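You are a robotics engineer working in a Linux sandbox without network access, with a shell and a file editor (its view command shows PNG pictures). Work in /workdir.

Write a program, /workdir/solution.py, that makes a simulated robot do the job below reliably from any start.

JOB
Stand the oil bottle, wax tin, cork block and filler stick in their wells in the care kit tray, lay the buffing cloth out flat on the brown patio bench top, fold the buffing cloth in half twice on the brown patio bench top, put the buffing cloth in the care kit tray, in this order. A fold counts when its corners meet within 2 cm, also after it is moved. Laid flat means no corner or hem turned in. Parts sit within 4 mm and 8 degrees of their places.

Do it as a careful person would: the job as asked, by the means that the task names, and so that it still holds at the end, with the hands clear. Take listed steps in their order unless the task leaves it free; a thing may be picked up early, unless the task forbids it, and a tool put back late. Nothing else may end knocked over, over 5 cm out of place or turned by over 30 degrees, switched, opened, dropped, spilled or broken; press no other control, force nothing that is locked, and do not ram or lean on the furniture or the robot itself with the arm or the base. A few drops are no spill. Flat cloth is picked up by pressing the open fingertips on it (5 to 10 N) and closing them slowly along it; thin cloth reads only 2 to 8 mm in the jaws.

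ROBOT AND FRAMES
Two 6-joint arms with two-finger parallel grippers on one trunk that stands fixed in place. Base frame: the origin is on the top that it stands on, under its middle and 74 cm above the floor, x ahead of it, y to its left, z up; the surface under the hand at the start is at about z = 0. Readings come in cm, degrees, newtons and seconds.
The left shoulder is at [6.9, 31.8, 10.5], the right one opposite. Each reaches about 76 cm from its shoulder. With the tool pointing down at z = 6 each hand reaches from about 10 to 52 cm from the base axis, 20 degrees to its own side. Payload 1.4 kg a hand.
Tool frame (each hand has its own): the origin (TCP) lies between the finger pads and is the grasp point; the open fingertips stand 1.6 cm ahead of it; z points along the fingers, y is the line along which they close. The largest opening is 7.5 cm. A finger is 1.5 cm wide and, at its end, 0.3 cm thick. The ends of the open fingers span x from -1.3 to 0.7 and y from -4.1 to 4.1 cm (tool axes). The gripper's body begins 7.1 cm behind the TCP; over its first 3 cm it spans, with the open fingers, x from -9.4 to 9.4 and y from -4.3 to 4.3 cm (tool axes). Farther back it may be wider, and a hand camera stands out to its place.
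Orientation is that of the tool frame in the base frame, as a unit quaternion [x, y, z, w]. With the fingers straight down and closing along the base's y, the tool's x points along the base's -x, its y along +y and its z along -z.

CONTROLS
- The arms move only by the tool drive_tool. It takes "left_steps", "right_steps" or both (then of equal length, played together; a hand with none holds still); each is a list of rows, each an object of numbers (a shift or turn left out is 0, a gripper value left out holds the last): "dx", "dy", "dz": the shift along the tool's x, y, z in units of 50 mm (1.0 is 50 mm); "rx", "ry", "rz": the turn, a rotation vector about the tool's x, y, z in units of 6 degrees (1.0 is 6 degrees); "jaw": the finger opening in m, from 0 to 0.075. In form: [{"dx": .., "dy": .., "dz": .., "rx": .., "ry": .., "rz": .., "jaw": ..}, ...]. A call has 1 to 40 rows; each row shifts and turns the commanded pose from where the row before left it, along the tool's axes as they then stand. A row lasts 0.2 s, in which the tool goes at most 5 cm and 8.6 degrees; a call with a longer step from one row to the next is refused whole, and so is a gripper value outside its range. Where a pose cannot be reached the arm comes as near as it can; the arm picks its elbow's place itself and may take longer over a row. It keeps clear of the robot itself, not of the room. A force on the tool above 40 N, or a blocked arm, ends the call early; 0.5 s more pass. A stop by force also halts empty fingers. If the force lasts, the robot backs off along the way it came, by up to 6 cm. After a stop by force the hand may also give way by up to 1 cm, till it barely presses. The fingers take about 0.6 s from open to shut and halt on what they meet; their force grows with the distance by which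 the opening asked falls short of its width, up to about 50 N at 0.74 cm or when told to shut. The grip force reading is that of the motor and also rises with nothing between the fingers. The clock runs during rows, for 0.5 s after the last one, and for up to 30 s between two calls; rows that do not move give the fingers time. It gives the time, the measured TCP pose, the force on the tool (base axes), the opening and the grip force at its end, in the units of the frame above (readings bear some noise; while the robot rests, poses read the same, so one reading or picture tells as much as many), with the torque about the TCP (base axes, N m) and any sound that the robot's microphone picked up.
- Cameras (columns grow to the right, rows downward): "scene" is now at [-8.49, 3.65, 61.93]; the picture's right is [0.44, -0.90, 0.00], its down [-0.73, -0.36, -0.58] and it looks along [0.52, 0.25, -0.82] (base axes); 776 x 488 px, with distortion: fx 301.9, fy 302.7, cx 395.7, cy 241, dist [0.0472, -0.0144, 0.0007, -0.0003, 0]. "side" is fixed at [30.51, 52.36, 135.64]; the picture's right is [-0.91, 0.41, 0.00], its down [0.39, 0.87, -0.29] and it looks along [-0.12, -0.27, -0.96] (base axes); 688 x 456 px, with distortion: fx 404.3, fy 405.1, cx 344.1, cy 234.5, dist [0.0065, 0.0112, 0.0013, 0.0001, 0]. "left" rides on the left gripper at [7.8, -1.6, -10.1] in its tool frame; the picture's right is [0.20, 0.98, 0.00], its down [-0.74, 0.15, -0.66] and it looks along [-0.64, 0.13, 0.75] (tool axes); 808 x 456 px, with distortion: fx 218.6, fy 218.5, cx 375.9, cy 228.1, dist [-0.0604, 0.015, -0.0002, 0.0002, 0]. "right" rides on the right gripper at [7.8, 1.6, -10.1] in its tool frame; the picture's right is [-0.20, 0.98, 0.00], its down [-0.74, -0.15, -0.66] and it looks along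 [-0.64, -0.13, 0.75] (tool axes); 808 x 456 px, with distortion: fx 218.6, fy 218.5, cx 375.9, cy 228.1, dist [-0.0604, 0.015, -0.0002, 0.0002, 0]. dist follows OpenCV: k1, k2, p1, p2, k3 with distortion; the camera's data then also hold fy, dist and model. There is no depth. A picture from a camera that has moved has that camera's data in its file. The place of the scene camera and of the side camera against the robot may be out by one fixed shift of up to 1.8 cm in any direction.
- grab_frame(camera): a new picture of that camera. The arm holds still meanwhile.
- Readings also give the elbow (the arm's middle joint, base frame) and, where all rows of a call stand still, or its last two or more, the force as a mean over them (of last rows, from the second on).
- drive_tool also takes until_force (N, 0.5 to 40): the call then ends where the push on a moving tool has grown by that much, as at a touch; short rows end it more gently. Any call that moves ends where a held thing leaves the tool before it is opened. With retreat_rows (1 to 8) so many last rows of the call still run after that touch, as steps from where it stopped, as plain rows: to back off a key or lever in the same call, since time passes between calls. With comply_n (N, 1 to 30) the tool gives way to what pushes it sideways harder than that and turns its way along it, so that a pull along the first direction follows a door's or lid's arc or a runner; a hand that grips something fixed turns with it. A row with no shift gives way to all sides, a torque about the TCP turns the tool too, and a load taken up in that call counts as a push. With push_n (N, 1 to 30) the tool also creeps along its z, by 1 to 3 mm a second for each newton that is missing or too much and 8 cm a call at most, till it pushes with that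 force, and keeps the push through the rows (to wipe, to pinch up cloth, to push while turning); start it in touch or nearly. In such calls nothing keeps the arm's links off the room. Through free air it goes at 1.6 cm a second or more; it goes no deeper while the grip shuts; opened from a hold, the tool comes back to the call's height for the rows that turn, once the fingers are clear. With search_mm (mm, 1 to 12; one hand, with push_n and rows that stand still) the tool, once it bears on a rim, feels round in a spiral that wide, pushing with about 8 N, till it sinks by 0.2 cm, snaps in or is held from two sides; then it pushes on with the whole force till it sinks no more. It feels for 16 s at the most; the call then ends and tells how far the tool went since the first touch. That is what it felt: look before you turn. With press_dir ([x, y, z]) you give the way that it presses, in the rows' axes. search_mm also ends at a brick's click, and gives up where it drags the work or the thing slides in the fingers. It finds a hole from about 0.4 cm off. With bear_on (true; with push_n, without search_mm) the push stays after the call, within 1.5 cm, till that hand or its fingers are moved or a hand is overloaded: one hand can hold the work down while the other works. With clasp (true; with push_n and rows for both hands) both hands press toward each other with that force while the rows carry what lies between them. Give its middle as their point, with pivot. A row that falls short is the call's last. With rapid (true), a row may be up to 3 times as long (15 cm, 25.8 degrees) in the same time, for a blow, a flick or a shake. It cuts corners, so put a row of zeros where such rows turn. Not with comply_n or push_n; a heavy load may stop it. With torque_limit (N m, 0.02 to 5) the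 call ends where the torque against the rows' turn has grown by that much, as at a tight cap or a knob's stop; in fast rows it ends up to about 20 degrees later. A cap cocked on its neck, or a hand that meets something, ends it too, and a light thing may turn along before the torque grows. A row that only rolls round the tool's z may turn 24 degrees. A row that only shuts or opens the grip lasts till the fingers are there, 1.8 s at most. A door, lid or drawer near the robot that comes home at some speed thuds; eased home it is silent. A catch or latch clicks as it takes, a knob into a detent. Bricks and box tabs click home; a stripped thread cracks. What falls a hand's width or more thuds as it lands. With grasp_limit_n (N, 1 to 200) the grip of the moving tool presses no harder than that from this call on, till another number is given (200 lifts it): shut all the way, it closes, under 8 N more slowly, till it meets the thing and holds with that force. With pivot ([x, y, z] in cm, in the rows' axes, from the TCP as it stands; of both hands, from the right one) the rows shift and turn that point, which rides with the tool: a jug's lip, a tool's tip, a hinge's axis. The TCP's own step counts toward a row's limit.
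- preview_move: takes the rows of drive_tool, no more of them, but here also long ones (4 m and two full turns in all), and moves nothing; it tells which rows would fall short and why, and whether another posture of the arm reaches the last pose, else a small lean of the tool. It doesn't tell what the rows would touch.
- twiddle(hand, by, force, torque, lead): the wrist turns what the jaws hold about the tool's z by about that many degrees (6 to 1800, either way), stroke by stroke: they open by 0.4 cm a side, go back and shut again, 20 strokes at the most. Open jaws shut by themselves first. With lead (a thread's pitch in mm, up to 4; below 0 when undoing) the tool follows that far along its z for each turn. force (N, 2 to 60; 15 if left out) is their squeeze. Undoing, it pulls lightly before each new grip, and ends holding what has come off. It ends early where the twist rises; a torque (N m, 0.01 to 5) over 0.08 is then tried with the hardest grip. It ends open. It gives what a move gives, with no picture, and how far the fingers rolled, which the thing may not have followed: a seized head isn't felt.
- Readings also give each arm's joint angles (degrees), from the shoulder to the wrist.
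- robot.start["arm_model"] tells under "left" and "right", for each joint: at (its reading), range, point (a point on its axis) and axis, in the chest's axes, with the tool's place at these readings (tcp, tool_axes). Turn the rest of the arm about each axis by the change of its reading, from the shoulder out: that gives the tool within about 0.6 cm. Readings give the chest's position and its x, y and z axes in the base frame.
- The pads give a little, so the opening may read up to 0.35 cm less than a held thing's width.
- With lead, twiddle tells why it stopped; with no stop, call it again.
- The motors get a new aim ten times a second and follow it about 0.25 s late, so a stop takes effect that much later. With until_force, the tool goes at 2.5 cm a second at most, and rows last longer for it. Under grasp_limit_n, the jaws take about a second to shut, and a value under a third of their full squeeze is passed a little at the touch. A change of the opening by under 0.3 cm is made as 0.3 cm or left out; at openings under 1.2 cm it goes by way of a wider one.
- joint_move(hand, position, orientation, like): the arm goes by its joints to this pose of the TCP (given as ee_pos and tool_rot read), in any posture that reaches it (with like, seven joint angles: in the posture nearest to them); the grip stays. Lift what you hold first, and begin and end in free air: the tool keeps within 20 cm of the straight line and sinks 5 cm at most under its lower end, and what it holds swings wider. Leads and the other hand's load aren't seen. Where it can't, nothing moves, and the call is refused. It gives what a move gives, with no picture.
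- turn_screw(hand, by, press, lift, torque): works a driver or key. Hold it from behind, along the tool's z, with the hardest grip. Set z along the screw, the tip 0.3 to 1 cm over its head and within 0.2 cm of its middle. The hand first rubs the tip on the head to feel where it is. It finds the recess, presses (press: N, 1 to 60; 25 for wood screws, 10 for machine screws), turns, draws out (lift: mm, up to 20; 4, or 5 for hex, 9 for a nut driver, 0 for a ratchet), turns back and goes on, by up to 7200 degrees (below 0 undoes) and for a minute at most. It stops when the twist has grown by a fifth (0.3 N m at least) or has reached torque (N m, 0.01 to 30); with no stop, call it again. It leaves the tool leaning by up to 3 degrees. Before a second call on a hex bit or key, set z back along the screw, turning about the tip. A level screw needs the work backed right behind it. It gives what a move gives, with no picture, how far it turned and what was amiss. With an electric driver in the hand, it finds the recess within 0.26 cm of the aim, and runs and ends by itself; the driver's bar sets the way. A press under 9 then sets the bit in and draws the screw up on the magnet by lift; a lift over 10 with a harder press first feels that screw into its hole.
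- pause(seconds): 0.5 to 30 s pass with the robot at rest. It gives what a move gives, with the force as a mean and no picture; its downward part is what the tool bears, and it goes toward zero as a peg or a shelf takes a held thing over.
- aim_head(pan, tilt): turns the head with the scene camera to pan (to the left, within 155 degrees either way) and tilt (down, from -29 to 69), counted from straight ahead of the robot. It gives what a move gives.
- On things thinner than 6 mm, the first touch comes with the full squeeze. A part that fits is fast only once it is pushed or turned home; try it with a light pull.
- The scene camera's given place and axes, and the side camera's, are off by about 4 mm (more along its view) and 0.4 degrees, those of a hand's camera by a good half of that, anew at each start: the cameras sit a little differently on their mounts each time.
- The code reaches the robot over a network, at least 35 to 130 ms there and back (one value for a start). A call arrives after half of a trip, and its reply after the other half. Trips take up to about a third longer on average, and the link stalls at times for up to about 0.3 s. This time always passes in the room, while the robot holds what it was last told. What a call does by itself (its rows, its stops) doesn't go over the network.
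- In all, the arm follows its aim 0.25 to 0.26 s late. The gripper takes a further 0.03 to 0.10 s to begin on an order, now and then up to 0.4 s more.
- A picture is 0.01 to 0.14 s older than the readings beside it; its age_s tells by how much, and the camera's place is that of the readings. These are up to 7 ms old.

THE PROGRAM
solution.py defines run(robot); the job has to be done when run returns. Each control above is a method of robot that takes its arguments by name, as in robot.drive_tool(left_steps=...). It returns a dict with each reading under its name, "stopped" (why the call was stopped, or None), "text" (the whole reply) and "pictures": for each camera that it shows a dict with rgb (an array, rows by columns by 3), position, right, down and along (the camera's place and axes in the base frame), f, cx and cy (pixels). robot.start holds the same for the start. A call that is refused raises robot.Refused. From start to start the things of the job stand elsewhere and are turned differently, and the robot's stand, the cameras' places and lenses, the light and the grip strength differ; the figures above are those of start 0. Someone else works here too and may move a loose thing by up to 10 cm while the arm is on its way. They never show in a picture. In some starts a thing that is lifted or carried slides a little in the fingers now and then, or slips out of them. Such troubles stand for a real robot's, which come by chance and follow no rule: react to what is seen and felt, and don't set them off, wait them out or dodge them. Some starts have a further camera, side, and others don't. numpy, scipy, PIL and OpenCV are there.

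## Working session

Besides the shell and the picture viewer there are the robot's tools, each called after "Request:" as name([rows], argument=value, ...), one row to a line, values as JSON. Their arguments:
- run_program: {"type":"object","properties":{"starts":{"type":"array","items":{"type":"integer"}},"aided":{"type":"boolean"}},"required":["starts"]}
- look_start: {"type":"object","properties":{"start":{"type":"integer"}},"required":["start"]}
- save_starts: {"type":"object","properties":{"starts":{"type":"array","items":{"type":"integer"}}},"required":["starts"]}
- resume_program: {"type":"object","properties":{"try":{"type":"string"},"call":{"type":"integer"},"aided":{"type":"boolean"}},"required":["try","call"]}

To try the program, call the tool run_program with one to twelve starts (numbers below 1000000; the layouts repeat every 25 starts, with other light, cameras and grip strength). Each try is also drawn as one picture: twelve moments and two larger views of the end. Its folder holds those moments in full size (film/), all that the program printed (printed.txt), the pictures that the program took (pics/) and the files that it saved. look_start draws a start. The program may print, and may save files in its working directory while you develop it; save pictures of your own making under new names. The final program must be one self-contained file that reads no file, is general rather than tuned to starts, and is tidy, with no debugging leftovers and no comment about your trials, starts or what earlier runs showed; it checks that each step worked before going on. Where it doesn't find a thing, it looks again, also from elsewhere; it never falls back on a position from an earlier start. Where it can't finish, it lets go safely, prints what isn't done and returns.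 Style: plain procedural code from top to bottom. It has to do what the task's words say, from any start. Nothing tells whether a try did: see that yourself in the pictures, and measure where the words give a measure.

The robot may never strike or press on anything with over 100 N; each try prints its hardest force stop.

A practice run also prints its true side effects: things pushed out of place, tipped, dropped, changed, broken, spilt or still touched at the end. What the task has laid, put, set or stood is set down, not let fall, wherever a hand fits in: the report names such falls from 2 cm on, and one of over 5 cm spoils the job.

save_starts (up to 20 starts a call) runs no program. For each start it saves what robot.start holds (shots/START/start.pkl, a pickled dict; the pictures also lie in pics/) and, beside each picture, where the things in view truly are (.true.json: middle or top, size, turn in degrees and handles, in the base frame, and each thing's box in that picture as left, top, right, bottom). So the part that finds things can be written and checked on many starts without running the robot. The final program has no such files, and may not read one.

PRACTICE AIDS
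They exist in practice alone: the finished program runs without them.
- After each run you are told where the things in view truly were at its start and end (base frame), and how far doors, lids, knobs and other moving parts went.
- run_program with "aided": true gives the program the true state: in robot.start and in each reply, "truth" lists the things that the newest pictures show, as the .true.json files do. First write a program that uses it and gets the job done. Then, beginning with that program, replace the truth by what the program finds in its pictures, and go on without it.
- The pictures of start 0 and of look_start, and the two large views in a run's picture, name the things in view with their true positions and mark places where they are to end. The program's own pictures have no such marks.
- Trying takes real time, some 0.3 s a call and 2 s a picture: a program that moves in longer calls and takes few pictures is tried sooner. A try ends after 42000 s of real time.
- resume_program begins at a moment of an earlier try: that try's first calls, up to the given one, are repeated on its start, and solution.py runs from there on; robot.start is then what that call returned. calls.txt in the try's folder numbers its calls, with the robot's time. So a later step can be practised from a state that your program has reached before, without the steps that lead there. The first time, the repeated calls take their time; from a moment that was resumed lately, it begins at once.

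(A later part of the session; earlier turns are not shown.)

```bash
cd /workdir/dev; cat src/74_flatten.py src/76_fold.py
```

```text
# --------------------------------------------------------------------------- laying the cloth out


def left_lane(job):
    """The y along which the left hand works beside the tray."""
    return min(place_points(job.tray, box_corners((-16.5, 16.5), (-12.8, 12.8), (0,)))[:, 1].min() - 6, -3.0)


def hem_place(job, hand, outward, apart):
    """Where a hand ends up that lays the cloth outward, as far as the left arm reaches, or inward, such that
    the left hand's camera will clear the bottle when it takes the cloth's middle."""
    lane, bottle = left_lane(job), seat_pose(job, PARTS[0])[0]
    far = ARM_BASE["left"][0] + math.sqrt(56.5 ** 2 - min(45.0, ARM_BASE["left"][1] - lane) ** 2)
    return np.array((far, lane) if outward else (21.5, min(lane, bottle[1] - 15 + abs(bottle[0] - 40)))) - (0, apart * (hand == "right"))


def round_base(hand, radius, angle, z):
    return at_height(ARM_BASE[hand][:2] + radius * direction(angle), z)


def draw_out(job, shape):
    """Lift the cloth by an outlying tip and draw it out along the bench; gives the way that its tail points."""
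    options = []
    for tip, hand in itertools.product(shape.outline[sharp_corners(shape.outline, 150)], HANDS):
        yaw = bearing(hand, tip) + wrap(heading(tip - shape.middle) - bearing(hand, tip), 180)
        cost, pose = pinch_near(job, hand, shape, tip, yaw, 1.6, {skew: abs(skew) / 30 for skew in range(-75, 76, 25)})
        options.append((cost - norm(tip - shape.middle) + 4 * (hand == "left"), hand, pose))
    _, hand, pose = min(options, key=lambda option: option[0], default=(0, None, None))
    if not pose:
        raise Trouble("the cloth is out of reach")
    take(job, shape, {hand: pose}, aim=False)
    head = np.array((20, -22) if hand == "left" else (24, -36))
    way, landing = head - (53, left_lane(job) - 1), landing_pose(job, hand, head, bearing(hand, head))
    start, finish = bearing(hand, pose[0]), lay_start(landing, way, 47)
    carry(job, {hand: [at_height(tip_of(pose), 20), round_base(hand, 29, start, 55)]}, {hand: attitude(start, 20)}, 3.5)
    arc = [easy_pose(job, hand, round_base(hand, 28, angle, 56), pitch=60) for angle in np.linspace(start, bearing(hand, finish), 4)[1:]]
    follow(job, joint_paths(job, {hand: arc}))
    carry(job, {hand: [finish]}, {hand: landing[1]})
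    note(job, job.robot.pause(seconds=2))
    draw_down(job, {hand: landing}, way, 47)
    let_go(job, [hand])
    return -unit(way)


def skew_costs(job):
    """For each hand and way of laying, the drawback of each turn of the jaws against the hem: askew they hold badly,
    and one that the arm can't keep till the end twists the corner."""
    costs = {}
    for hand, outward in itertools.product(HANDS, (True, False)):
        skews = np.arange(-105 if hand == "left" else -45, 106, 15)
        kept = np.array([skew for skew in skews if pinch_pose(job, hand, hem_place(job, hand, outward, 31), skew)] + [360])
        costs[hand, outward] = {skew: 1.2 * abs(math.sin(math.radians(2 * skew))) + abs(skew) / 150 + np.abs(kept - skew).min() / 14
                                for skew in skews}
    return costs


def plan_lay(job, shape, ends, skews):
    """How the left and the right hand take the cloth at two points of its outline and which way they lay it, or None."""
    yaw = wrap(heading(ends[0] - ends[1]) - 90)
    outward = (shape.middle - ends[0]) @ direction(yaw) < 0
    if abs(yaw) > 120:
        return None
    costs, poses = zip(*(pinch_near(job, hand, shape, end, yaw, 1.2, skews[hand, outward]) for hand, end in zip(HANDS, ends)))
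    if not all(poses) or any(arm_gap(job, {hand: must_reach(job, hand, raised(job, hand, pose, height))
                                           for hand, pose in zip(HANDS, poses)}) < 3 for height in (0, 13)):
        return None
    return SimpleNamespace(cost=sum(costs) + (not outward), spots=dict(zip(HANDS, poses)), yaw=yaw, outward=outward, ends=ends)


def choose_hold(job, shape, trail):
    """The plan to lift the cloth by a corner that has trailed, and as much of a hem beside it as lies open; or None."""
    edge, holds, best = shape.outline, [], (-math.inf, None)
    corners, skews = sharp_corners(edge, 135), skew_costs(job)
    for first, way in itertools.product(corners, (1, -1)):
        lag = (edge[corners] @ trail).max() - edge[first] @ trail
        for end, bow, at_corner in stretches(edge, corners, first, way):
            length = norm(end - edge[first])
            merit = min(length, CLOTH_SIDE) - 1.2 * max(0, lag - 2) - 2.5 * max(0, bow - 0.9 - 0.04 * length) + 5 * (at_corner and length > 31)
            holds += [(merit + 4 * (length < 31), (edge[first], end)), (merit, (end, edge[first]))]
    for merit, ends in sorted(holds, key=lambda hold: -hold[0]):
        plan = plan_lay(job, shape, ends, skews) if merit - 6 > max(best[0], -5) else None
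        if plan and merit - plan.cost > best[0]:
            best = merit - plan.cost, plan
    job.trace("hold", round(best[0], 1))
    return best[1]


def hands_apart(job):
    return norm(tip_of(tool(job, "left")) - tip_of(tool(job, "right")))


def stretch(job):
    """Draw the right hand away till the taut cloth holds it back; gives the distance between the hands."""
    tip, apart = tip_of(tool(job, "right")), hands_apart(job)
    for extra in np.arange(1.5, 1.25 * CLOTH_SIDE - apart, 1.5):
        carry(job, {"right": [tip - (0, extra, 0)]})
        if apart + extra - hands_apart(job) > 1.3:
            break
    return hands_apart(job)


def lay_out(job, shape, plan):
    """Lift the cloth with both hands, stretch it and draw it down on the bench; gives the way that its tail points."""
    def landings(apart):
        return {hand: landing_pose(job, hand, hem_place(job, hand, plan.outward, apart), yaw_of(plan.spots[hand]) - plan.yaw) for hand in HANDS}

    take(job, shape, plan.spots)
    start, height, swing, profile = (24, 33, 11, SWOOP) if plan.outward else (job.edge + 1.5, 36.5, 0, DRAG)
    way = np.array([hem_place(job, "left", plan.outward, 0)[0] - start, 0])
    spots, routes = landings(max(hands_apart(job) - 1, 17)), {}
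    carry(job, {hand: [at_height(tip_of(tool(job, hand)), 13)] for hand in HANDS})
    for hand in HANDS:
        first, last = tip_of(tool(job, hand)), lay_start(spots[hand], way, height, swing)
        routes[hand] = [at_height((first + last) / 2, 27), last]
    carry(job, routes, {hand: spots[hand][1] for hand in HANDS})
    spots = landings(stretch(job) - 0.3)
    job.trace("apart", round(hands_apart(job), 1), [(round(wrap(yaw_of(plan.spots[h]) - plan.yaw)), round(yaw_of(spots[h]))) for h in HANDS])
    draw_down(job, spots, way, height, swing, profile)
    bear_down(job, spots, dict.fromkeys(HANDS, 3.0), (0.8, 0.3), (0.2, 0.5, 0.8, 1))
    # The inner fingers stay put while the outer ones spread the corners.
    spread = {hand: spots[hand][1][:2, 1] * np.clip(spots[hand][1][:2, 1] @ (2 * np.sign(way[0]), side), -2.4, 2.4)
              for hand, side in zip(HANDS, (1.2, -2.4))}
    stroke(job, spots, spread, dict.fromkeys(HANDS, np.linspace(1.3, PINCH_OPENING + 0.5, 5)))
    return -unit(way)


def draw_square(job, shape, quad):
    """Press on the flat cloth near both ends of its shorter diagonal, and draw these apart."""
    first = int(quad.shear > 0)
    ends = dict(zip(HANDS, quad.corners[first::2]))
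    ways = {hand: unit(end - shape.middle) for hand, end in ends.items()}
    spots = {hand: landing_pose(job, hand, end - 7 * ways[hand], bearing(hand, end)) for hand, end in ends.items()}
    hover(job, None, spots, 1.3)
    wanted = hands_apart(job) + 0.7 * abs(quad.shear) + 0.5
    press(job, spots, dict.fromkeys(HANDS, 2.5))
    for extra in np.arange(0.5, 4.2, 0.3):
        job.trace("  pull", round(extra, 1), round(hands_apart(job) - wanted, 2))
        if hands_apart(job) > wanted:
            break
        follow(job, {hand: [must_reach(job, hand, nearest_pose(job, hand, tip_of(pose) + at_height(extra * ways[hand], 0.1), pose[1], job.q[hand]))]
                     for hand, pose in spots.items()}, forces=dict.fromkeys(HANDS, [2.5]))
    carry(job, {hand: [tip_of(tool(job, hand)) + 5 * UP] for hand in HANDS}, step=2)


def turn_round(job, shape, turn, radius):
    """Turn the cloth where it lies, by two fingertips so far from its middle."""
    touch = radius * direction(90 - turn / 2)
    slide(job, shape.middle, np.array([job.edge - 26, left_lane(job) - 19]), turn, {"left": touch, "right": -touch}, 0, 5.0)


def hold_other_hem(job, shape):
    """Turn the spread cloth till a side hem faces the robot, and the worse of the near corners has gone to the far side.

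    Gives its shape then, and the plan to lay it by that hem or None.
    """
    quad = four_sides(shape)
    angle = facing_side(shape, 90 if quad.gaps[2] - quad.gaps[1] + (quad.sides[0] - quad.sides[2]) / 2 > 0.8 else -90)[2]
    for _ in range(4):
        turn = np.clip(1.15 * wrap(180 - angle), -65, 65)
        turn_round(job, shape, turn, 12)
        shape = see_cloth(job)
        job.hook("turned", shape)
        angle = facing_side(shape, angle + 0.75 * turn)[2]
        ends = [shape.outline[np.argmax(shape.outline @ direction(angle + side))] for side in (-45, 45)]
        plan = plan_lay(job, shape, ends, skew_costs(job)) if abs(wrap(180 - angle)) < 38 else None
        if plan:
            return shape, plan
    return shape, choose_hold(job, shape, direction(angle))


def spread_square(shape):
    """The quadrilateral of a cloth that is spread out with no corner or hem turned in, else None."""
    quad = four_sides(shape) if shape.cover > 0.97 else None
    return quad if quad and 33.6 < quad.sides.min() and quad.sides.max() < 38 and quad.gaps.max() < CORNER_GAP else None


def lay_flat(job):
    """Lift and lay the cloth, each time by corners that trailed the time before, till it is seen to lie flat and square.

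    A corner or hem that is tucked under is made to trail over the bench's edge, which hooks it out.
    """
    trail, smoothed, best, stalls = np.zeros(2), 0, 0.0, 0
    for _ in range(60):
        try:
            shape = see_cloth(job)
            job.hook("flat", shape)
            best, stalls = (shape.cover, 0) if shape.cover > best + 0.03 else (best, stalls + 1)
            quad = spread_square(shape)
            if quad and shape.cover > 0.99 and quad.sides.min() > 34.2 and abs(quad.shear) < 0.5 + 0.15 * smoothed:
                return shape
            if quad and smoothed < 3:
                smoothed += 1
                draw_square(job, shape, quad)
                continue
            if trail[0] > 0.95 and shape.cover > 0.86:
                trail = -trail
                shape, plan = hold_other_hem(job, shape)
            elif stalls >= 3 and 0.42 < shape.cover < 0.86:
                trail, best = np.zeros(2), 0.0
                job.trace("turn round")
                turn_round(job, shape, -80, 9)
                continue
            else:
                plan = choose_hold(job, shape, trail) if shape.middle[1] < 25 else None
            if plan:
                job.trace("lay", np.array(plan.ends).round().tolist(), round(plan.yaw), plan.outward)
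            trail = lay_out(job, shape, plan) if plan else draw_out(job, shape)
            smoothed, job.failed_spots = 0, []
        except Trouble as trouble:
            job.trace("TROUBLE", trouble)
            put_cloth_down(job)
    raise Trouble("the cloth doesn't come to lie flat")
# --------------------------------------------------------------------------- the first fold


def facing_side(shape, angle):
    """The middle of a four-sided shape's side that faces most nearly a heading, that of the side opposite, and
    the heading which the first one faces."""
    corners = four_sides(shape).corners
    middles = (corners + np.roll(corners, -1, 0)) / 2
    side = np.argmax([unit(middles[k] - middles[k - 2]) @ direction(angle) for k in range(4)])
    return middles[side], middles[side - 2], heading(middles[side] - middles[side - 2])


def centre_on(job, shape, spots, line, opening):
    """Hover over poses on a line across the cloth; gives them shifted to where it reaches equally far on both sides."""
    hover(job, shape, spots, opening)
    centred = {}
    for hand, (position, axes) in spots.items():
        left, right = cloth_reach(job, hand, line)
        across = at_height(direction(line + 90), 0)
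        shift = (tip_of(tool(job, hand)) - tip_of(spots[hand])) @ across + (left - right) / 2
        job.trace("  centre", hand, round(left, 1), round(right, 1), round(shift, 1))
        centred[hand] = position + across * shift * (abs(shift) < 1.2 and abs(left + right - CLOTH_SIDE) < 2), axes
    job.hook("centred")
    return centred


def check_halves(job, line):
    """The cloth has to slope down from the fingers equally far on both sides of a line."""
    note(job, job.robot.pause(seconds=0.5))
    reach = np.array([cloth_reach(job, hand, line) for hand in HANDS])
    job.trace("  tent", reach.round(1).tolist())
    job.hook("tent")
    if np.abs(reach[:, 0] - reach[:, 1]).max() > 1.9:
        raise Trouble("the cloth isn't held by its middle")


def drape(job, spots, line):
    """Lift the cloth by the line between two pinches till its halves hang together beyond the bench's edge, and draw it in."""
    first, apart = tip_of(spots["left"])[:2], norm((tip_of(spots["left"]) - tip_of(spots["right"]))[:2])
    edge, lane = job.edge, left_lane(job)

    def move(stops):
        routes = {hand: [] for hand in HANDS}
        for (point, z, share), hand in itertools.product(stops, HANDS):
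            angle = line + share * (-89 - line)
            tip = at_height(point + (hand == "right") * (apart + 0.3 + 0.7 * share) * direction(angle), z)
            axes = rot(at_height(30 * share * direction(angle), 0)) @ rot_z(angle - line) @ spots[hand][1]
            routes[hand].append(nearest_pose(job, hand, tip, axes, job.q[hand]))
        follow(job, joint_paths(job, routes, 2))

    if not all(holds_cloth(job, hand) for hand in HANDS):
        raise Trouble("the fingers don't get hold of the cloth's middle")
    move([(first, 7, 0)])
    check_halves(job, line)
    move([(first + way * ((46, lane) - first), z, share) for way, z, share in ((0, 11, 0.2), (0.1, 15, 0.5), (0.3, 19, 0.8), (1, 20, 1))])
    move([((edge + 4.5, lane + 2), 20, 1)])
    note(job, job.robot.pause(seconds=1))
    job.hook("hang")
    move([((edge + 4.5, lane + 1), 13, 1)] + [((x, lane), z, 1) for x, z in ((edge + 1.5, 9), (edge - 4, 9.5), (edge - 21, 9), (29, 4.5))])
    set_jaws(job, dict.fromkeys(HANDS, [PINCH_OPENING]))
    carry(job, {hand: [tip_of(tool(job, hand)) + (0, side, 5), tip_of(tool(job, hand)) + (3, 4 * side, 9)]
                for hand, side in zip(HANDS, (1, -1))}, step=2)


def see_fold(job, length, excess=2.2, gap=2.5):
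    """Look at the folded cloth, which has to be a rectangle of that length, without layers that stand out."""
    shape = see_cloth(job)
    job.hook("fold", shape)
    quad = four_sides(shape)
    off = np.sort(quad.sides) - (FOLDED_SIDE, FOLDED_SIDE, length, length)
    if off.min() < -3 or off.max() > excess or quad.gaps.max() > gap:
        raise Trouble("the fold has come out askew")
    return shape


def fold_once(job, shape):
    """Fold the flat cloth by the middles of its side hems; the fold ends up towards the robot."""
    for _ in range(4):
        left, right, angle = facing_side(shape, 90)
        line = angle - 180
        spots = {"left": pinch_pose(job, "left", left + 1.6 * direction(line), line),
                 "right": pinch_pose(job, "right", right - 1.6 * direction(line), angle)}
        if all(spots.values()):
            break
        way = np.array([job.edge - 24, left_lane(job) - 15]) - shape.middle
        slide(job, shape.middle, shape.middle + way + unit(way), -wrap(angle, 90),
              {hand: 9 * unit(way) + side * 9 * direction(angle) for hand, side in zip(HANDS, (1, -1))}, 0, 4.0)
        shape = see_cloth(job)
        job.hook("moved", shape)
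    else:
        raise Trouble("the cloth is out of reach")
    spots = centre_on(job, shape, spots, line, RIDGE_OPENING)
    # Bearing down draws the far-stretched left arm back a little.
    spots["left"] = nudge(spots["left"], (0.45, 0, 0, 0, 0, 0))
    pinch(job, spots)
    drape(job, spots, line)
    return see_fold(job, CLOTH_SIDE + 0.7)


def slide(job, start, goal, turn, touches, opening, force):
    """Press fingertips on the cloth at these offsets from a point, and slide that to a goal with a turn.

    The hands draw apart a little on the way, which keeps the cloth taut.
    """
    def pose(hand, yaw, pitch, share, z=0.1):
        point = start + share * (goal - start) + rot_z(share * turn)[:2, :2] @ touches[hand] * (1 + 0.1 * share ** 0.7)
        axes = attitude(yaw + (share - 0.5) * turn)
        return nearest_pose(job, hand, at_height(point, z), rot(-pitch * rot_z(bearing(hand, point))[:, 1]) @ axes)

    def options(hand):
        for offset, pitch in itertools.product(range(-60, 61, 30), (0, 20)):
            yaw = bearing(hand, tip_of(pose(hand, 0, 0, 0.5))) + offset
            poses = [pose(hand, yaw, pitch, share) for share in (0, 0.5, 1)]
            twist = max(abs(wrap(yaw_of(p) - yaw - share * turn)) for p, share in zip(poses, (-0.5, 0, 0.5)))
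            merit = min(3, clearance(job, hand, poses, opening + 1).min()) - twist / 8 - pitch / 60 - abs(offset) / 600
            yield SimpleNamespace(hand=hand, merit=merit, stance=(hand, yaw, pitch), joints=[must_reach(job, hand, p) for p in poses])

    def merit(choice):
        return sum(option.merit for option in choice) + min(
            4, *(arm_gap(job, {**job.q, **{option.hand: option.joints[k] for option in choice}}) for k in range(3)))

    stances = {option.hand: option.stance for option in max(itertools.product(*map(options, touches)), key=merit)}
    shares = eased(max(3, norm(goal - start) + 0.22 * abs(turn)) / 1.5 + 1)
    travel(job, {hand: pose(*stance, 0, 3.5) for hand, stance in stances.items()}, dict.fromkeys(stances, opening))
    press(job, {hand: pose(*stance, 0) for hand, stance in stances.items()}, dict.fromkeys(stances, force))
    follow(job, {hand: [must_reach(job, hand, pose(*stance, share)) for share in shares] for hand, stance in stances.items()},
           forces=dict.fromkeys(stances, [force] * len(shares)))
    carry(job, {hand: [tip_of(tool(job, hand)) + 6 * UP] for hand in stances}, step=2)
```

```bash
cd /workdir/dev; cat src/78_flip.py src/80_stow.py src/90_run.py; cat x_all.py; cat t144.py
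```

```text
# --------------------------------------------------------------------------- the second fold


def turn_strip(job, shape):
    """Slide the halved cloth round till it lies lengthwise between the arms, with its fold to the left."""
    fold, hems, angle = facing_side(shape, 180)
    for _ in range(5):
        middle, turn = (fold + hems) / 2, wrap(89 - angle)
        if abs(turn) < 3.5 and np.all(np.abs(STRIP_PLACE - middle) < (1.3, 1.6)):
            return shape
        slide(job, middle, STRIP_PLACE + 0.6 * unit(STRIP_PLACE - middle), 1.03 * turn,
              {hand: 3 * direction(angle) + 12 * direction(angle + side) for hand, side in zip(HANDS, (-90, 90))}, 0, 5.0)
        shape = see_fold(job, CLOTH_SIDE + 0.7)
        fold, hems, angle = facing_side(shape, 115)
    raise Trouble("the halved cloth doesn't turn as it should")


def strip_layout(shape):
    """The turned strip's axes, and its corners at the fold and at the open side, the nearer one first."""
    angle, corners = facing_side(shape, 90)[2], np.c_[four_sides(shape).corners, np.zeros(4)]
    along, across, _ = rot_z(angle - 90).T
    closed, open_ = ([corners[np.argmax(corners @ (end + side))] - 0.25 * (end + side) for end in (-along, along)] for side in (across, -across))
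    return SimpleNamespace(angle=angle, along=along, across=across, closed=closed, open=open_)


def find_corner(job, hand, guess, outward):
    """Where a hand's camera sees a corner of the cloth whose two edges face these ways."""
    view, corner = look(job, hand), at_height(guess, 0.3)
    yellow = cloth_hue(view)
    for reach, (facing, sideways) in itertools.product((4.2, 1.2), (outward, outward[::-1])):
        points = corner - np.linspace(1, 6, 13)[:, None] * sideways
        found, pixels = hem_pixels(view, yellow, points, np.tile(facing, (len(points), 1)), reach)
        job.trace("    edge", found.sum(), end="")
        if found.sum() > 2:
            corner = corner + facing * np.median((on_plane(view, pixels, 0.3) - corner) @ facing)
    job.trace("  corner", hand, ((corner - guess) @ np.transpose(outward)).round(2))
    return at_height(corner, 0)


def side_pose(job, hand, wanted, tip, opening=SIDE_OPENING):
    """A hand on its side, as near as it gets to the wanted axes, with its lower fingertip at a point."""
    axes = wanted
    for _ in range(2):
        position, axes = nearest_pose(job, hand, tip + (opening / 2 + 0.3) * axes[:, 1] * np.sign(axes[2, 1]), wanted, job.q[hand])
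    return position, axes


def lower_tip(job, hand):
    pose = tool(job, hand)
    return tip_of(pose) - (width(job, hand) / 2 + 0.3) * pose[1][:, 1] * np.sign(pose[1][2, 1])


def clamp(job, hand, axes, tip, shift):
    """Shut a hand that lies on its side, while its lower fingertip goes from a point by a shift."""
    shares = np.linspace(0, 1, 9)[1:]
    follow(job, {hand: [must_reach(job, hand, side_pose(job, hand, axes, tip + share * shift, SIDE_OPENING * (1 - share))) for share in shares]},
           {hand: np.maximum(SIDE_OPENING * (1.125 - shares), 1.3)})
    set_jaws(job, {hand: [0]}, grasp_limit_n=200)


def find_arch(job, strip, guess):
    """Where the open side's hems stand off the bench, and how high, as the right hand sees it with its lower fingertip down."""
    view, tip = look(job, "right"), lower_tip(job, "right")
    yellow, offsets, steps = cloth_hue(view), np.arange(-4, 4.5, 0.1), np.arange(0, 4, 0.04)

    def distances(start, way):
        hits = sample(yellow, project(view, start + offsets[:, None, None] * strip.along + steps[:-1, None] * way)) > 0.5
        return steps[np.argmax(np.c_[hits, np.ones(len(offsets))], axis=1)]

    hem = tip + (0.6 + np.percentile(distances(tip + 0.6 * strip.across, strip.across)[15:-15], 30)) * strip.across
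    heights = ndimage.white_tophat(distances(hem - 0.6 * UP, UP), 35, mode="nearest")
    heights = ndimage.uniform_filter1d(np.minimum(heights, 0.7), 17) * (np.abs(offsets - (guess - tip) @ strip.along) < 2)
    return hem + offsets[heights.argmax()] * strip.along, heights.max()


def ease_off(job, spots, force):
    """Take the weight off pressed fingertips bit by bit before they rise, so that they don't drag the cloth along."""
    heights, shares = (0.1, 0.1, 0.1, 0.1, 0.5, 1.2, 2.2, 3.2, 4, 4), np.r_[0.7, 0.45, 0.2, np.zeros(7)]
    follow(job, {hand: [must_reach(job, hand, above(pose, z)) for z in heights] for hand, pose in spots.items()},
           forces=dict.fromkeys(spots, shares * force))


def take_open_corner(job, shape, strip):
    """Take both layers of the near open corner by their faces; gives how far the cloth's end stands out from the fingers.

    The left hand gathers them into an arch, under which the right hand slips its lower finger; sliding that
    towards the corner takes out the slack.
    """
    def arch_pose(corner):
        return tip_pose(corner + 7 * along + 2.8 * across, attitude(strip.angle - 180, 38))

    def finger_at(tip):
        return side_pose(job, "right", axes, tip)

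    def overhang():
        return (lower_tip(job, "right") - find_corner(job, "right", corner, (-along, -across))) @ along

    along, across, corner = strip.along, strip.across, strip.open[0]
    hem, inward, axes = corner + 6.6 * along, across - 0.4 * along, rot(66 * along) @ attitude(strip.angle - 90) @ rot_y(-2)
    travel(job, {"left": above(arch_pose(corner), 3), "right": finger_at(hem - 4 * across + 4 * UP)},
           {"left": ARCH_OPENING, "right": SIDE_OPENING})
    note(job, job.robot.pause(seconds=0.5))
    aim_by_cloth(job, "right", shape)
    corner = corner + (find_corner(job, "left", corner, (-across, -along)) - corner) @ along * along
    come_to(job, {"right": finger_at(hem - 3 * across + UP)})
    glide(job, {"right": [finger_at(hem - 2.4 * across - UP)]}, 0.6)
    for attempt in range(4):
        spots, opening = {"left": arch_pose(corner + attempt * (0.15 * along - 0.3 * across))}, ARCH_OPENING + 0.3 * attempt
        press(job, spots, {"left": LAYERS_FORCE})
        set_jaws(job, {"left": [opening - 1.8]}, grasp_limit_n=200)
        mouth, height = find_arch(job, strip, hem + 0.4 * along)
        job.trace("  arch", ((mouth - hem) @ np.c_[along, across, UP]).round(2), round(height, 2))
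        job.hook("open")
        if height > 0.35:
            break
        set_jaws(job, {"left": [opening - 1, opening, opening + 0.3]})
        ease_off(job, spots, LAYERS_FORCE)
    else:
        raise Trouble("the open side doesn't come off the bench")
    mouth = at_height(mouth - 0.2 * along, mouth[2] - 0.3)
    for depth in (-1.4, -0.8, -0.3):
        come_to(job, {"right": finger_at(mouth + depth * inward)})
    glide(job, {"right": [finger_at(mouth + 1.6 * inward + 0.15 * UP)]}, 0.4)
    job.hook("in")
    ease_off(job, spots, LAYERS_FORCE)
    deep = mouth + 2.2 * inward + 0.3 * UP
    glide(job, {"right": [finger_at(deep)]}, 0.5)
    excess = min(overhang() - 2.3, deep[0] - 24.5)
    job.trace("  excess", round(excess, 2))
    deep = deep - excess * along
    glide(job, {"right": [finger_at(deep)]}, 0.5)
    job.hook("deep")
    beyond = overhang() - lower_tip(job, "right") @ along
    clamp(job, "right", axes, deep, 1.2 * UP + across)
    beyond += lower_tip(job, "right") @ along
    job.trace("  overhang", round(beyond, 2))
    job.hook("shut")
    return beyond


def scoop(job, pose, inward):
    """Press the left fingertips down, one on the cloth and one beside it; the first stays put while the other sweeps the edge up to it."""
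    opening, shares = width(job, "left"), np.r_[np.linspace(0, 1, 5), 1]
    press(job, {"left": pose}, {"left": SCOOP_FORCE})
    follow(job, {"left": [must_reach(job, "left", (pose[0] + 0.1 * UP + share * opening / 2 * inward, pose[1])) for share in shares[1:]]},
           {"left": opening * (1 - shares[:-1])}, {"left": [SCOOP_FORCE] * 5}, grasp_limit_n=200)


def take_closed_corner(job, strip):
    """Scoop up the strip's near end with the left hand, next to the fold."""
    def spot(corner, opening):
        return tip_pose(corner + (opening / 2 - 0.6) * strip.along - strip.across, rot(-5 * strip.across) @ attitude(strip.angle - 180, 16))

    corner = strip.closed[0]
    for opening in (3.9, 4.2, 4.5, 4.8):
        follow(job, joint_paths(job, {"left": [nudge(spot(corner, opening), (*(3.5 * UP - 3 * strip.across), 0, 0, 0))]}), {"left": opening})
        note(job, job.robot.pause(seconds=0.5))
        corner = find_corner(job, "left", corner, (strip.across, -strip.along))
        scoop(job, spot(corner, opening), strip.along)
        job.hook("lshut")
        if holds_cloth(job, "left"):
            return
        let_go(job, ["left"], 1.5, 4)
    raise Trouble("the fingers don't get hold of the halved cloth's end")


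def wrist_pose(job, hand, tip, wrist):
    """The pose with the fingertips at a point and the wrist's three joints at these angles."""
    arm = least_squares(lambda arm: tip_of(true_pose(job, hand, np.r_[arm, wrist])) - tip, job.q[hand][:3]).x
    return true_pose(job, hand, np.r_[arm, wrist])


def turn_over(job, strip, overhang):
    """Carry the strip's near end over in an arc, turning the right hand with it, and lay its corners on the far ones.

    The first steep lift draws the far end in, within the left hand's reach; that hand swings its camera clear of the bottle.
    """
    along, across = strip.along, strip.across
    first, wrist = {hand: tip_of(tool(job, hand)) for hand in HANDS}, job.q["right"][3:].copy()
    corners = {"left": strip.closed[1] - 4 * along, "right": strip.open[1] - 4 * along}
    offsets = {"left": -3 * along - 1.6 * across, "right": 2.4 * across - (overhang + 0.2) * along}

    def move(stops):
        routes = {hand: [] for hand in HANDS}
        for way, z, turned in stops:
            left, right = (at_height(first[hand] + way * (corners[hand] + offsets[hand] - first[hand]), z) for hand in HANDS)
            axes = attitude(strip.angle - 180 - 33 * min(1, 1.2 * way), 16 * (1 - way))
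            routes["left"].append(nearest_pose(job, "left", left - 0.5 * way ** 8 * UP, axes, job.q["left"]))
            routes["right"].append(wrist_pose(job, "right", right, wrist + turned * (np.array([-4, 45 + 48 * (1 - turned), -116]) - wrist)))
        paths = joint_paths(job, routes, 2)
        follow(job, paths)
        for hand in HANDS:
            learn_drift(job, hand, paths[hand][-1], 0.5)
        job.hook("arc")
        if min(width(job, hand) for hand in HANDS) < 0.08:
            raise Trouble("the cloth has slipped out of the fingers")

    for stops in (((0.05, 4.5, 0.08), (0.06, 9.2, 0.29), (0.08, 12.5, 0.38), (0.4, 11.3, 0.62)), ((0.65, 9.4, 0.8), (0.88, 6.4, 0.95))):
        move(stops)
        shift = find_corner(job, "left", corners["left"], (along, across)) - corners["left"]
        corners = {"left": corners["left"] + shift, "right": find_corner(job, "right", corners["right"] + shift, (along, -across))}
    move([(1, 1.7, 1)])
    # The left hand's fingers sweep their corner out flat while the right hand still holds the cloth.
    set_jaws(job, {"left": [1.6]})
    tip = tip_of(tool(job, "left"))
    carry(job, {"left": [tip + 4 * along + 0.5 * across, tip + 5 * along + across + 3 * UP]}, step=1)
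    carry(job, {"left": [tip + 2 * along + across + 9 * UP]}, step=2)
    job.hook("swept")
    set_jaws(job, {"right": [1.4]})
    tip = tip_of(tool(job, "right"))
    follow(job, joint_paths(job, {"right": [wrist_pose(job, "right", tip - back * across + rise * UP, job.q["right"][3:])
                                            for back, rise in ((3.5, 1), (6, 6))]}, 1))
    job.hook("end")


def fold_again(job, shape):
    """Lay the halved cloth's one end on the other; the new fold ends up towards the robot."""
    shape = turn_strip(job, shape)
    strip, job.berth = strip_layout(shape), CLOSE_BERTH
    try:
        overhang = take_open_corner(job, shape, strip)
        take_closed_corner(job, strip)
        turn_over(job, strip, overhang)
    finally:
        job.berth = BERTH
    return see_fold(job, FOLDED_SIDE, 3.0, 2.5)


def fold_cloth(job):
    """Lay the cloth flat and fold it twice; a fold that goes wrong is begun again from the flat cloth."""
    job.edge, job.on_cloth = bench_edge(job), True
    for _ in range(6):
        shape = lay_flat(job)
        try:
            return fold_again(job, fold_once(job, shape))
        except Trouble as trouble:
            job.trace("TROUBLE", trouble)
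            problem = trouble
            put_cloth_down(job)
    raise Trouble(problem)
# --------------------------------------------------------------------------- stowing the cloth


def see_bay(job):
    """The folded cloth's shape and the pose of the tray's bay."""
    park(job)
    view = look_towards(job, job.tray[0] - (0, 10, 0))
    shape = cloth_shape(job, view, 0.8)
    view.hidden = cv2.dilate(yellowness(view), np.ones((7, 7))) > 0.9
    follow_tray(job, view)
    job.hook("stow", shape)
    return shape or see_cloth(job), compose(job.tray, (at_height(BAY_CENTRE, 0), np.eye(3)))


def take_fold(job, fold, angle):
    """Take a fold that faces a heading by its faces: the right hand holds the cloth down while the left slips a finger under it."""
    def finger_at(depth, z):
        return side_pose(job, "left", axes, fold - depth * out + z * UP)

    out, along, _ = rot_z(angle).T
    fold, axes = at_height(fold, 0), rot(62 * along) @ attitude(angle - 90)
    pin = {"right": nearest_pose(job, "right", fold - 6.5 * out + 0.4 * UP, attitude(angle, 25))}
    if clearance(job, "left", [finger_at(-3, 0)], SIDE_OPENING)[0] < 0.5:
        raise Trouble("there is no room for the hand beside the fold")
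    travel(job, {"left": finger_at(-3, 3.5), "right": above(pin["right"], 3)}, {"left": SIDE_OPENING, "right": 7.5})
    note(job, job.robot.pause(seconds=0.5))
    fold = fold + (find_corner(job, "left", fold + FOLDED_SIDE / 2 * along, (out, along)) - fold) @ out * out
    press(job, pin, {"right": 4.0})
    come_to(job, {"left": finger_at(-2.4, 1)})
    glide(job, {"left": [finger_at(-1.6, -0.5), finger_at(1, -0.4), finger_at(3, -0.1)]}, 0.5)
    ease_off(job, pin, 4.0)
    clamp(job, "left", axes, fold - 3 * out + 0.2 * UP, 0.8 * UP)
    job.hook("sshut")
    park(job, ["right"])
    if not holds_cloth(job, "left"):
        raise Trouble("the fingers don't get hold of the folded cloth")


def draw_in(job, bay):
    """Draw the cloth that the left hand holds by its fold over the tray's wall, and slip the fingers off it."""
    (x, y, _), wall = place_points(invert(bay), tip_of(tool(job, "left"))), -TRAY_HALF[1]
    for tilt, step, route in ((45, 2, [(x, y + 3, 3), (0, wall - 3, 6.5), (0, wall + 2, 7)]),
                              (35, 0.9, [(0, wall + 6, 7), (0, wall + 11, 6.5), (0, 5, 3), (0, 6.5, 1.8)])):
        carry(job, {"left": place_points(bay, route)}, {"left": bay[1] @ rot_x(-tilt) @ DOWN}, step)
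    set_jaws(job, {"left": [2.2]})
    carry(job, {"left": place_points(bay, [(0, 8.5, 4.5), (0, 8.5, 9)])}, step=1)
    job.hook("sin")


def stow(job):
    """Turn the folded cloth's last fold towards the tray, and draw it by that fold into the bay."""
    angle, problem = 180.0, "the cloth doesn't come to lie in the bay"
    for _ in range(10):
        try:
            shape, bay = see_bay(job)
            local = place_points(invert(bay), np.c_[shape.points, np.zeros(len(shape.points))])
            job.trace("  in bay", inside(BAY_HALF, (0, 0), local, 0).mean(), local.min(0), local.max(0))
            if inside(BAY_HALF, (0, 0), local, 0).mean() > 0.985:
                return
            fold, hems, angle = facing_side(shape, angle)
            turn, ready = wrap(heading(bay[1][:, 1]) - angle), np.array([max(bay[0][0], 26.5), min(bay[0][1] - 30, -15.5)])
            if abs(turn) > 8 or np.any(np.abs(fold - ready) > (2.5, 2)):
                slide(job, (fold + hems) / 2, ready - FOLDED_SIDE / 2 * bay[1][:2, 1], 1.12 * turn, {"right": np.zeros(2)}, 7.5, 6.0)
                angle += turn
                continue
            job.berth = CLOSE_BERTH
            take_fold(job, fold, angle)
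            draw_in(job, bay)
        except Trouble as trouble:
            job.trace("TROUBLE", trouble)
            problem = trouble
            let_go(job, [hand for hand in HANDS if tip_of(tool(job, hand))[2] < 10] or ["left"], 3.5)
        finally:
            job.berth = BERTH
    raise Trouble(problem)
# --------------------------------------------------------------------------- the job


def run(robot):
    job = begin(robot)
    undone = [f"stand the {part.name} in its well" for part in PARTS] + ["lay out and fold the cloth", "put the cloth in the tray"]
    try:
        rise_clear(job)
        calibrate(job)
        for part in PARTS:
            stand_in_well(job, part)
            undone.pop(0)
        fold_cloth(job)
        undone.pop(0)
        stow(job)
        undone.pop(0)
        park(job)
    except Trouble as trouble:
        print(f"Stopped: {trouble}. Not done: {'; '.join(undone)}.")
import sys; sys.path.insert(0,'/workdir/dev')
from dbg import *
@guarded
def run(robot,box):
    B=core.begin
    def begin(r): job=B(r); box.append(job); hooks(job); return job
    core.begin=begin; core.print=log
    S=core.stand_in_well
    def stand(job,part): S(job,part); log('DONE',part.name,job.reading['time'],robot.calls)
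    core.stand_in_well=stand
    core.run(robot); log('END',box[0].reading['time'],robot.calls)
from fake import *
import dbg; dbg.log=lambda *a,**k:None
core.find_corner=lambda job,hand,g,o:at_height(g,0); core.find_arch=lambda job,s,g:(g+.3*UP,.5)
for tray in ((32.5,12),(27.5,12),(32.5,22)):
    job=pickle.load(open('../runs/195_start130/job_70.pkl','rb')); job.trace=lambda *a,**k:None; job.hook=lambda *a:None; F=Fake(job); job.tray=(np.array([*tray,0.]),job.tray[1]); true_parts(job); job.edge=tray[0]+30
    def see(tag): R=np.vstack(F.rows); F.rows=[]; print(tray,tag,'gap,clL,clR',R[:,6:9].min(0).round(1),'at',R[R[:,7].argmin(),:3].round(),R[R[:,8].argmin(),3:6].round(),'tilt',R[:,9:].max(0).round())
    lane=hem_place(job,'left',False,0)[1]; S=shape_of([(55,lane+3),(20,lane+3),(20,lane-32),(55,lane-32)])
    core.see_fold=lambda *a:None; core.see_cloth=lambda job:S
    park(job); lay_out(job,S,choose_hold(job,S,np.array([-1,0]))); see('in')
    park(job); fold_once(job,S); see('fold')
    lane=left_lane(job); park(job); slide(job,np.array([36.,lane-16]),STRIP_PLACE,-93,{h:3*direction(180)+12*direction(180+s) for h,s in zip(HANDS,(-90,90))},0,5.); see('turn')
    S=shape_of([(58.3,-10),(22.9,-10),(22.9,-28),(58.3,-28)]); st=strip_layout(S); job.berth=-5; park(job)
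    o=take_open_corner(job,S,st); see('open'); take_closed_corner(job,st); see('closed'); turn_over(job,st,o); see('over')
    bay=compose(job.tray,(at_height(BAY_CENTRE,0),np.eye(3))); ready=np.array([max(bay[0][0], 26.5), min(bay[0][1] - 30, -15.5)]); park(job); take_fold(job,ready,90); see('take'); draw_in(job,bay); see('in'); park(job); see('park')
```

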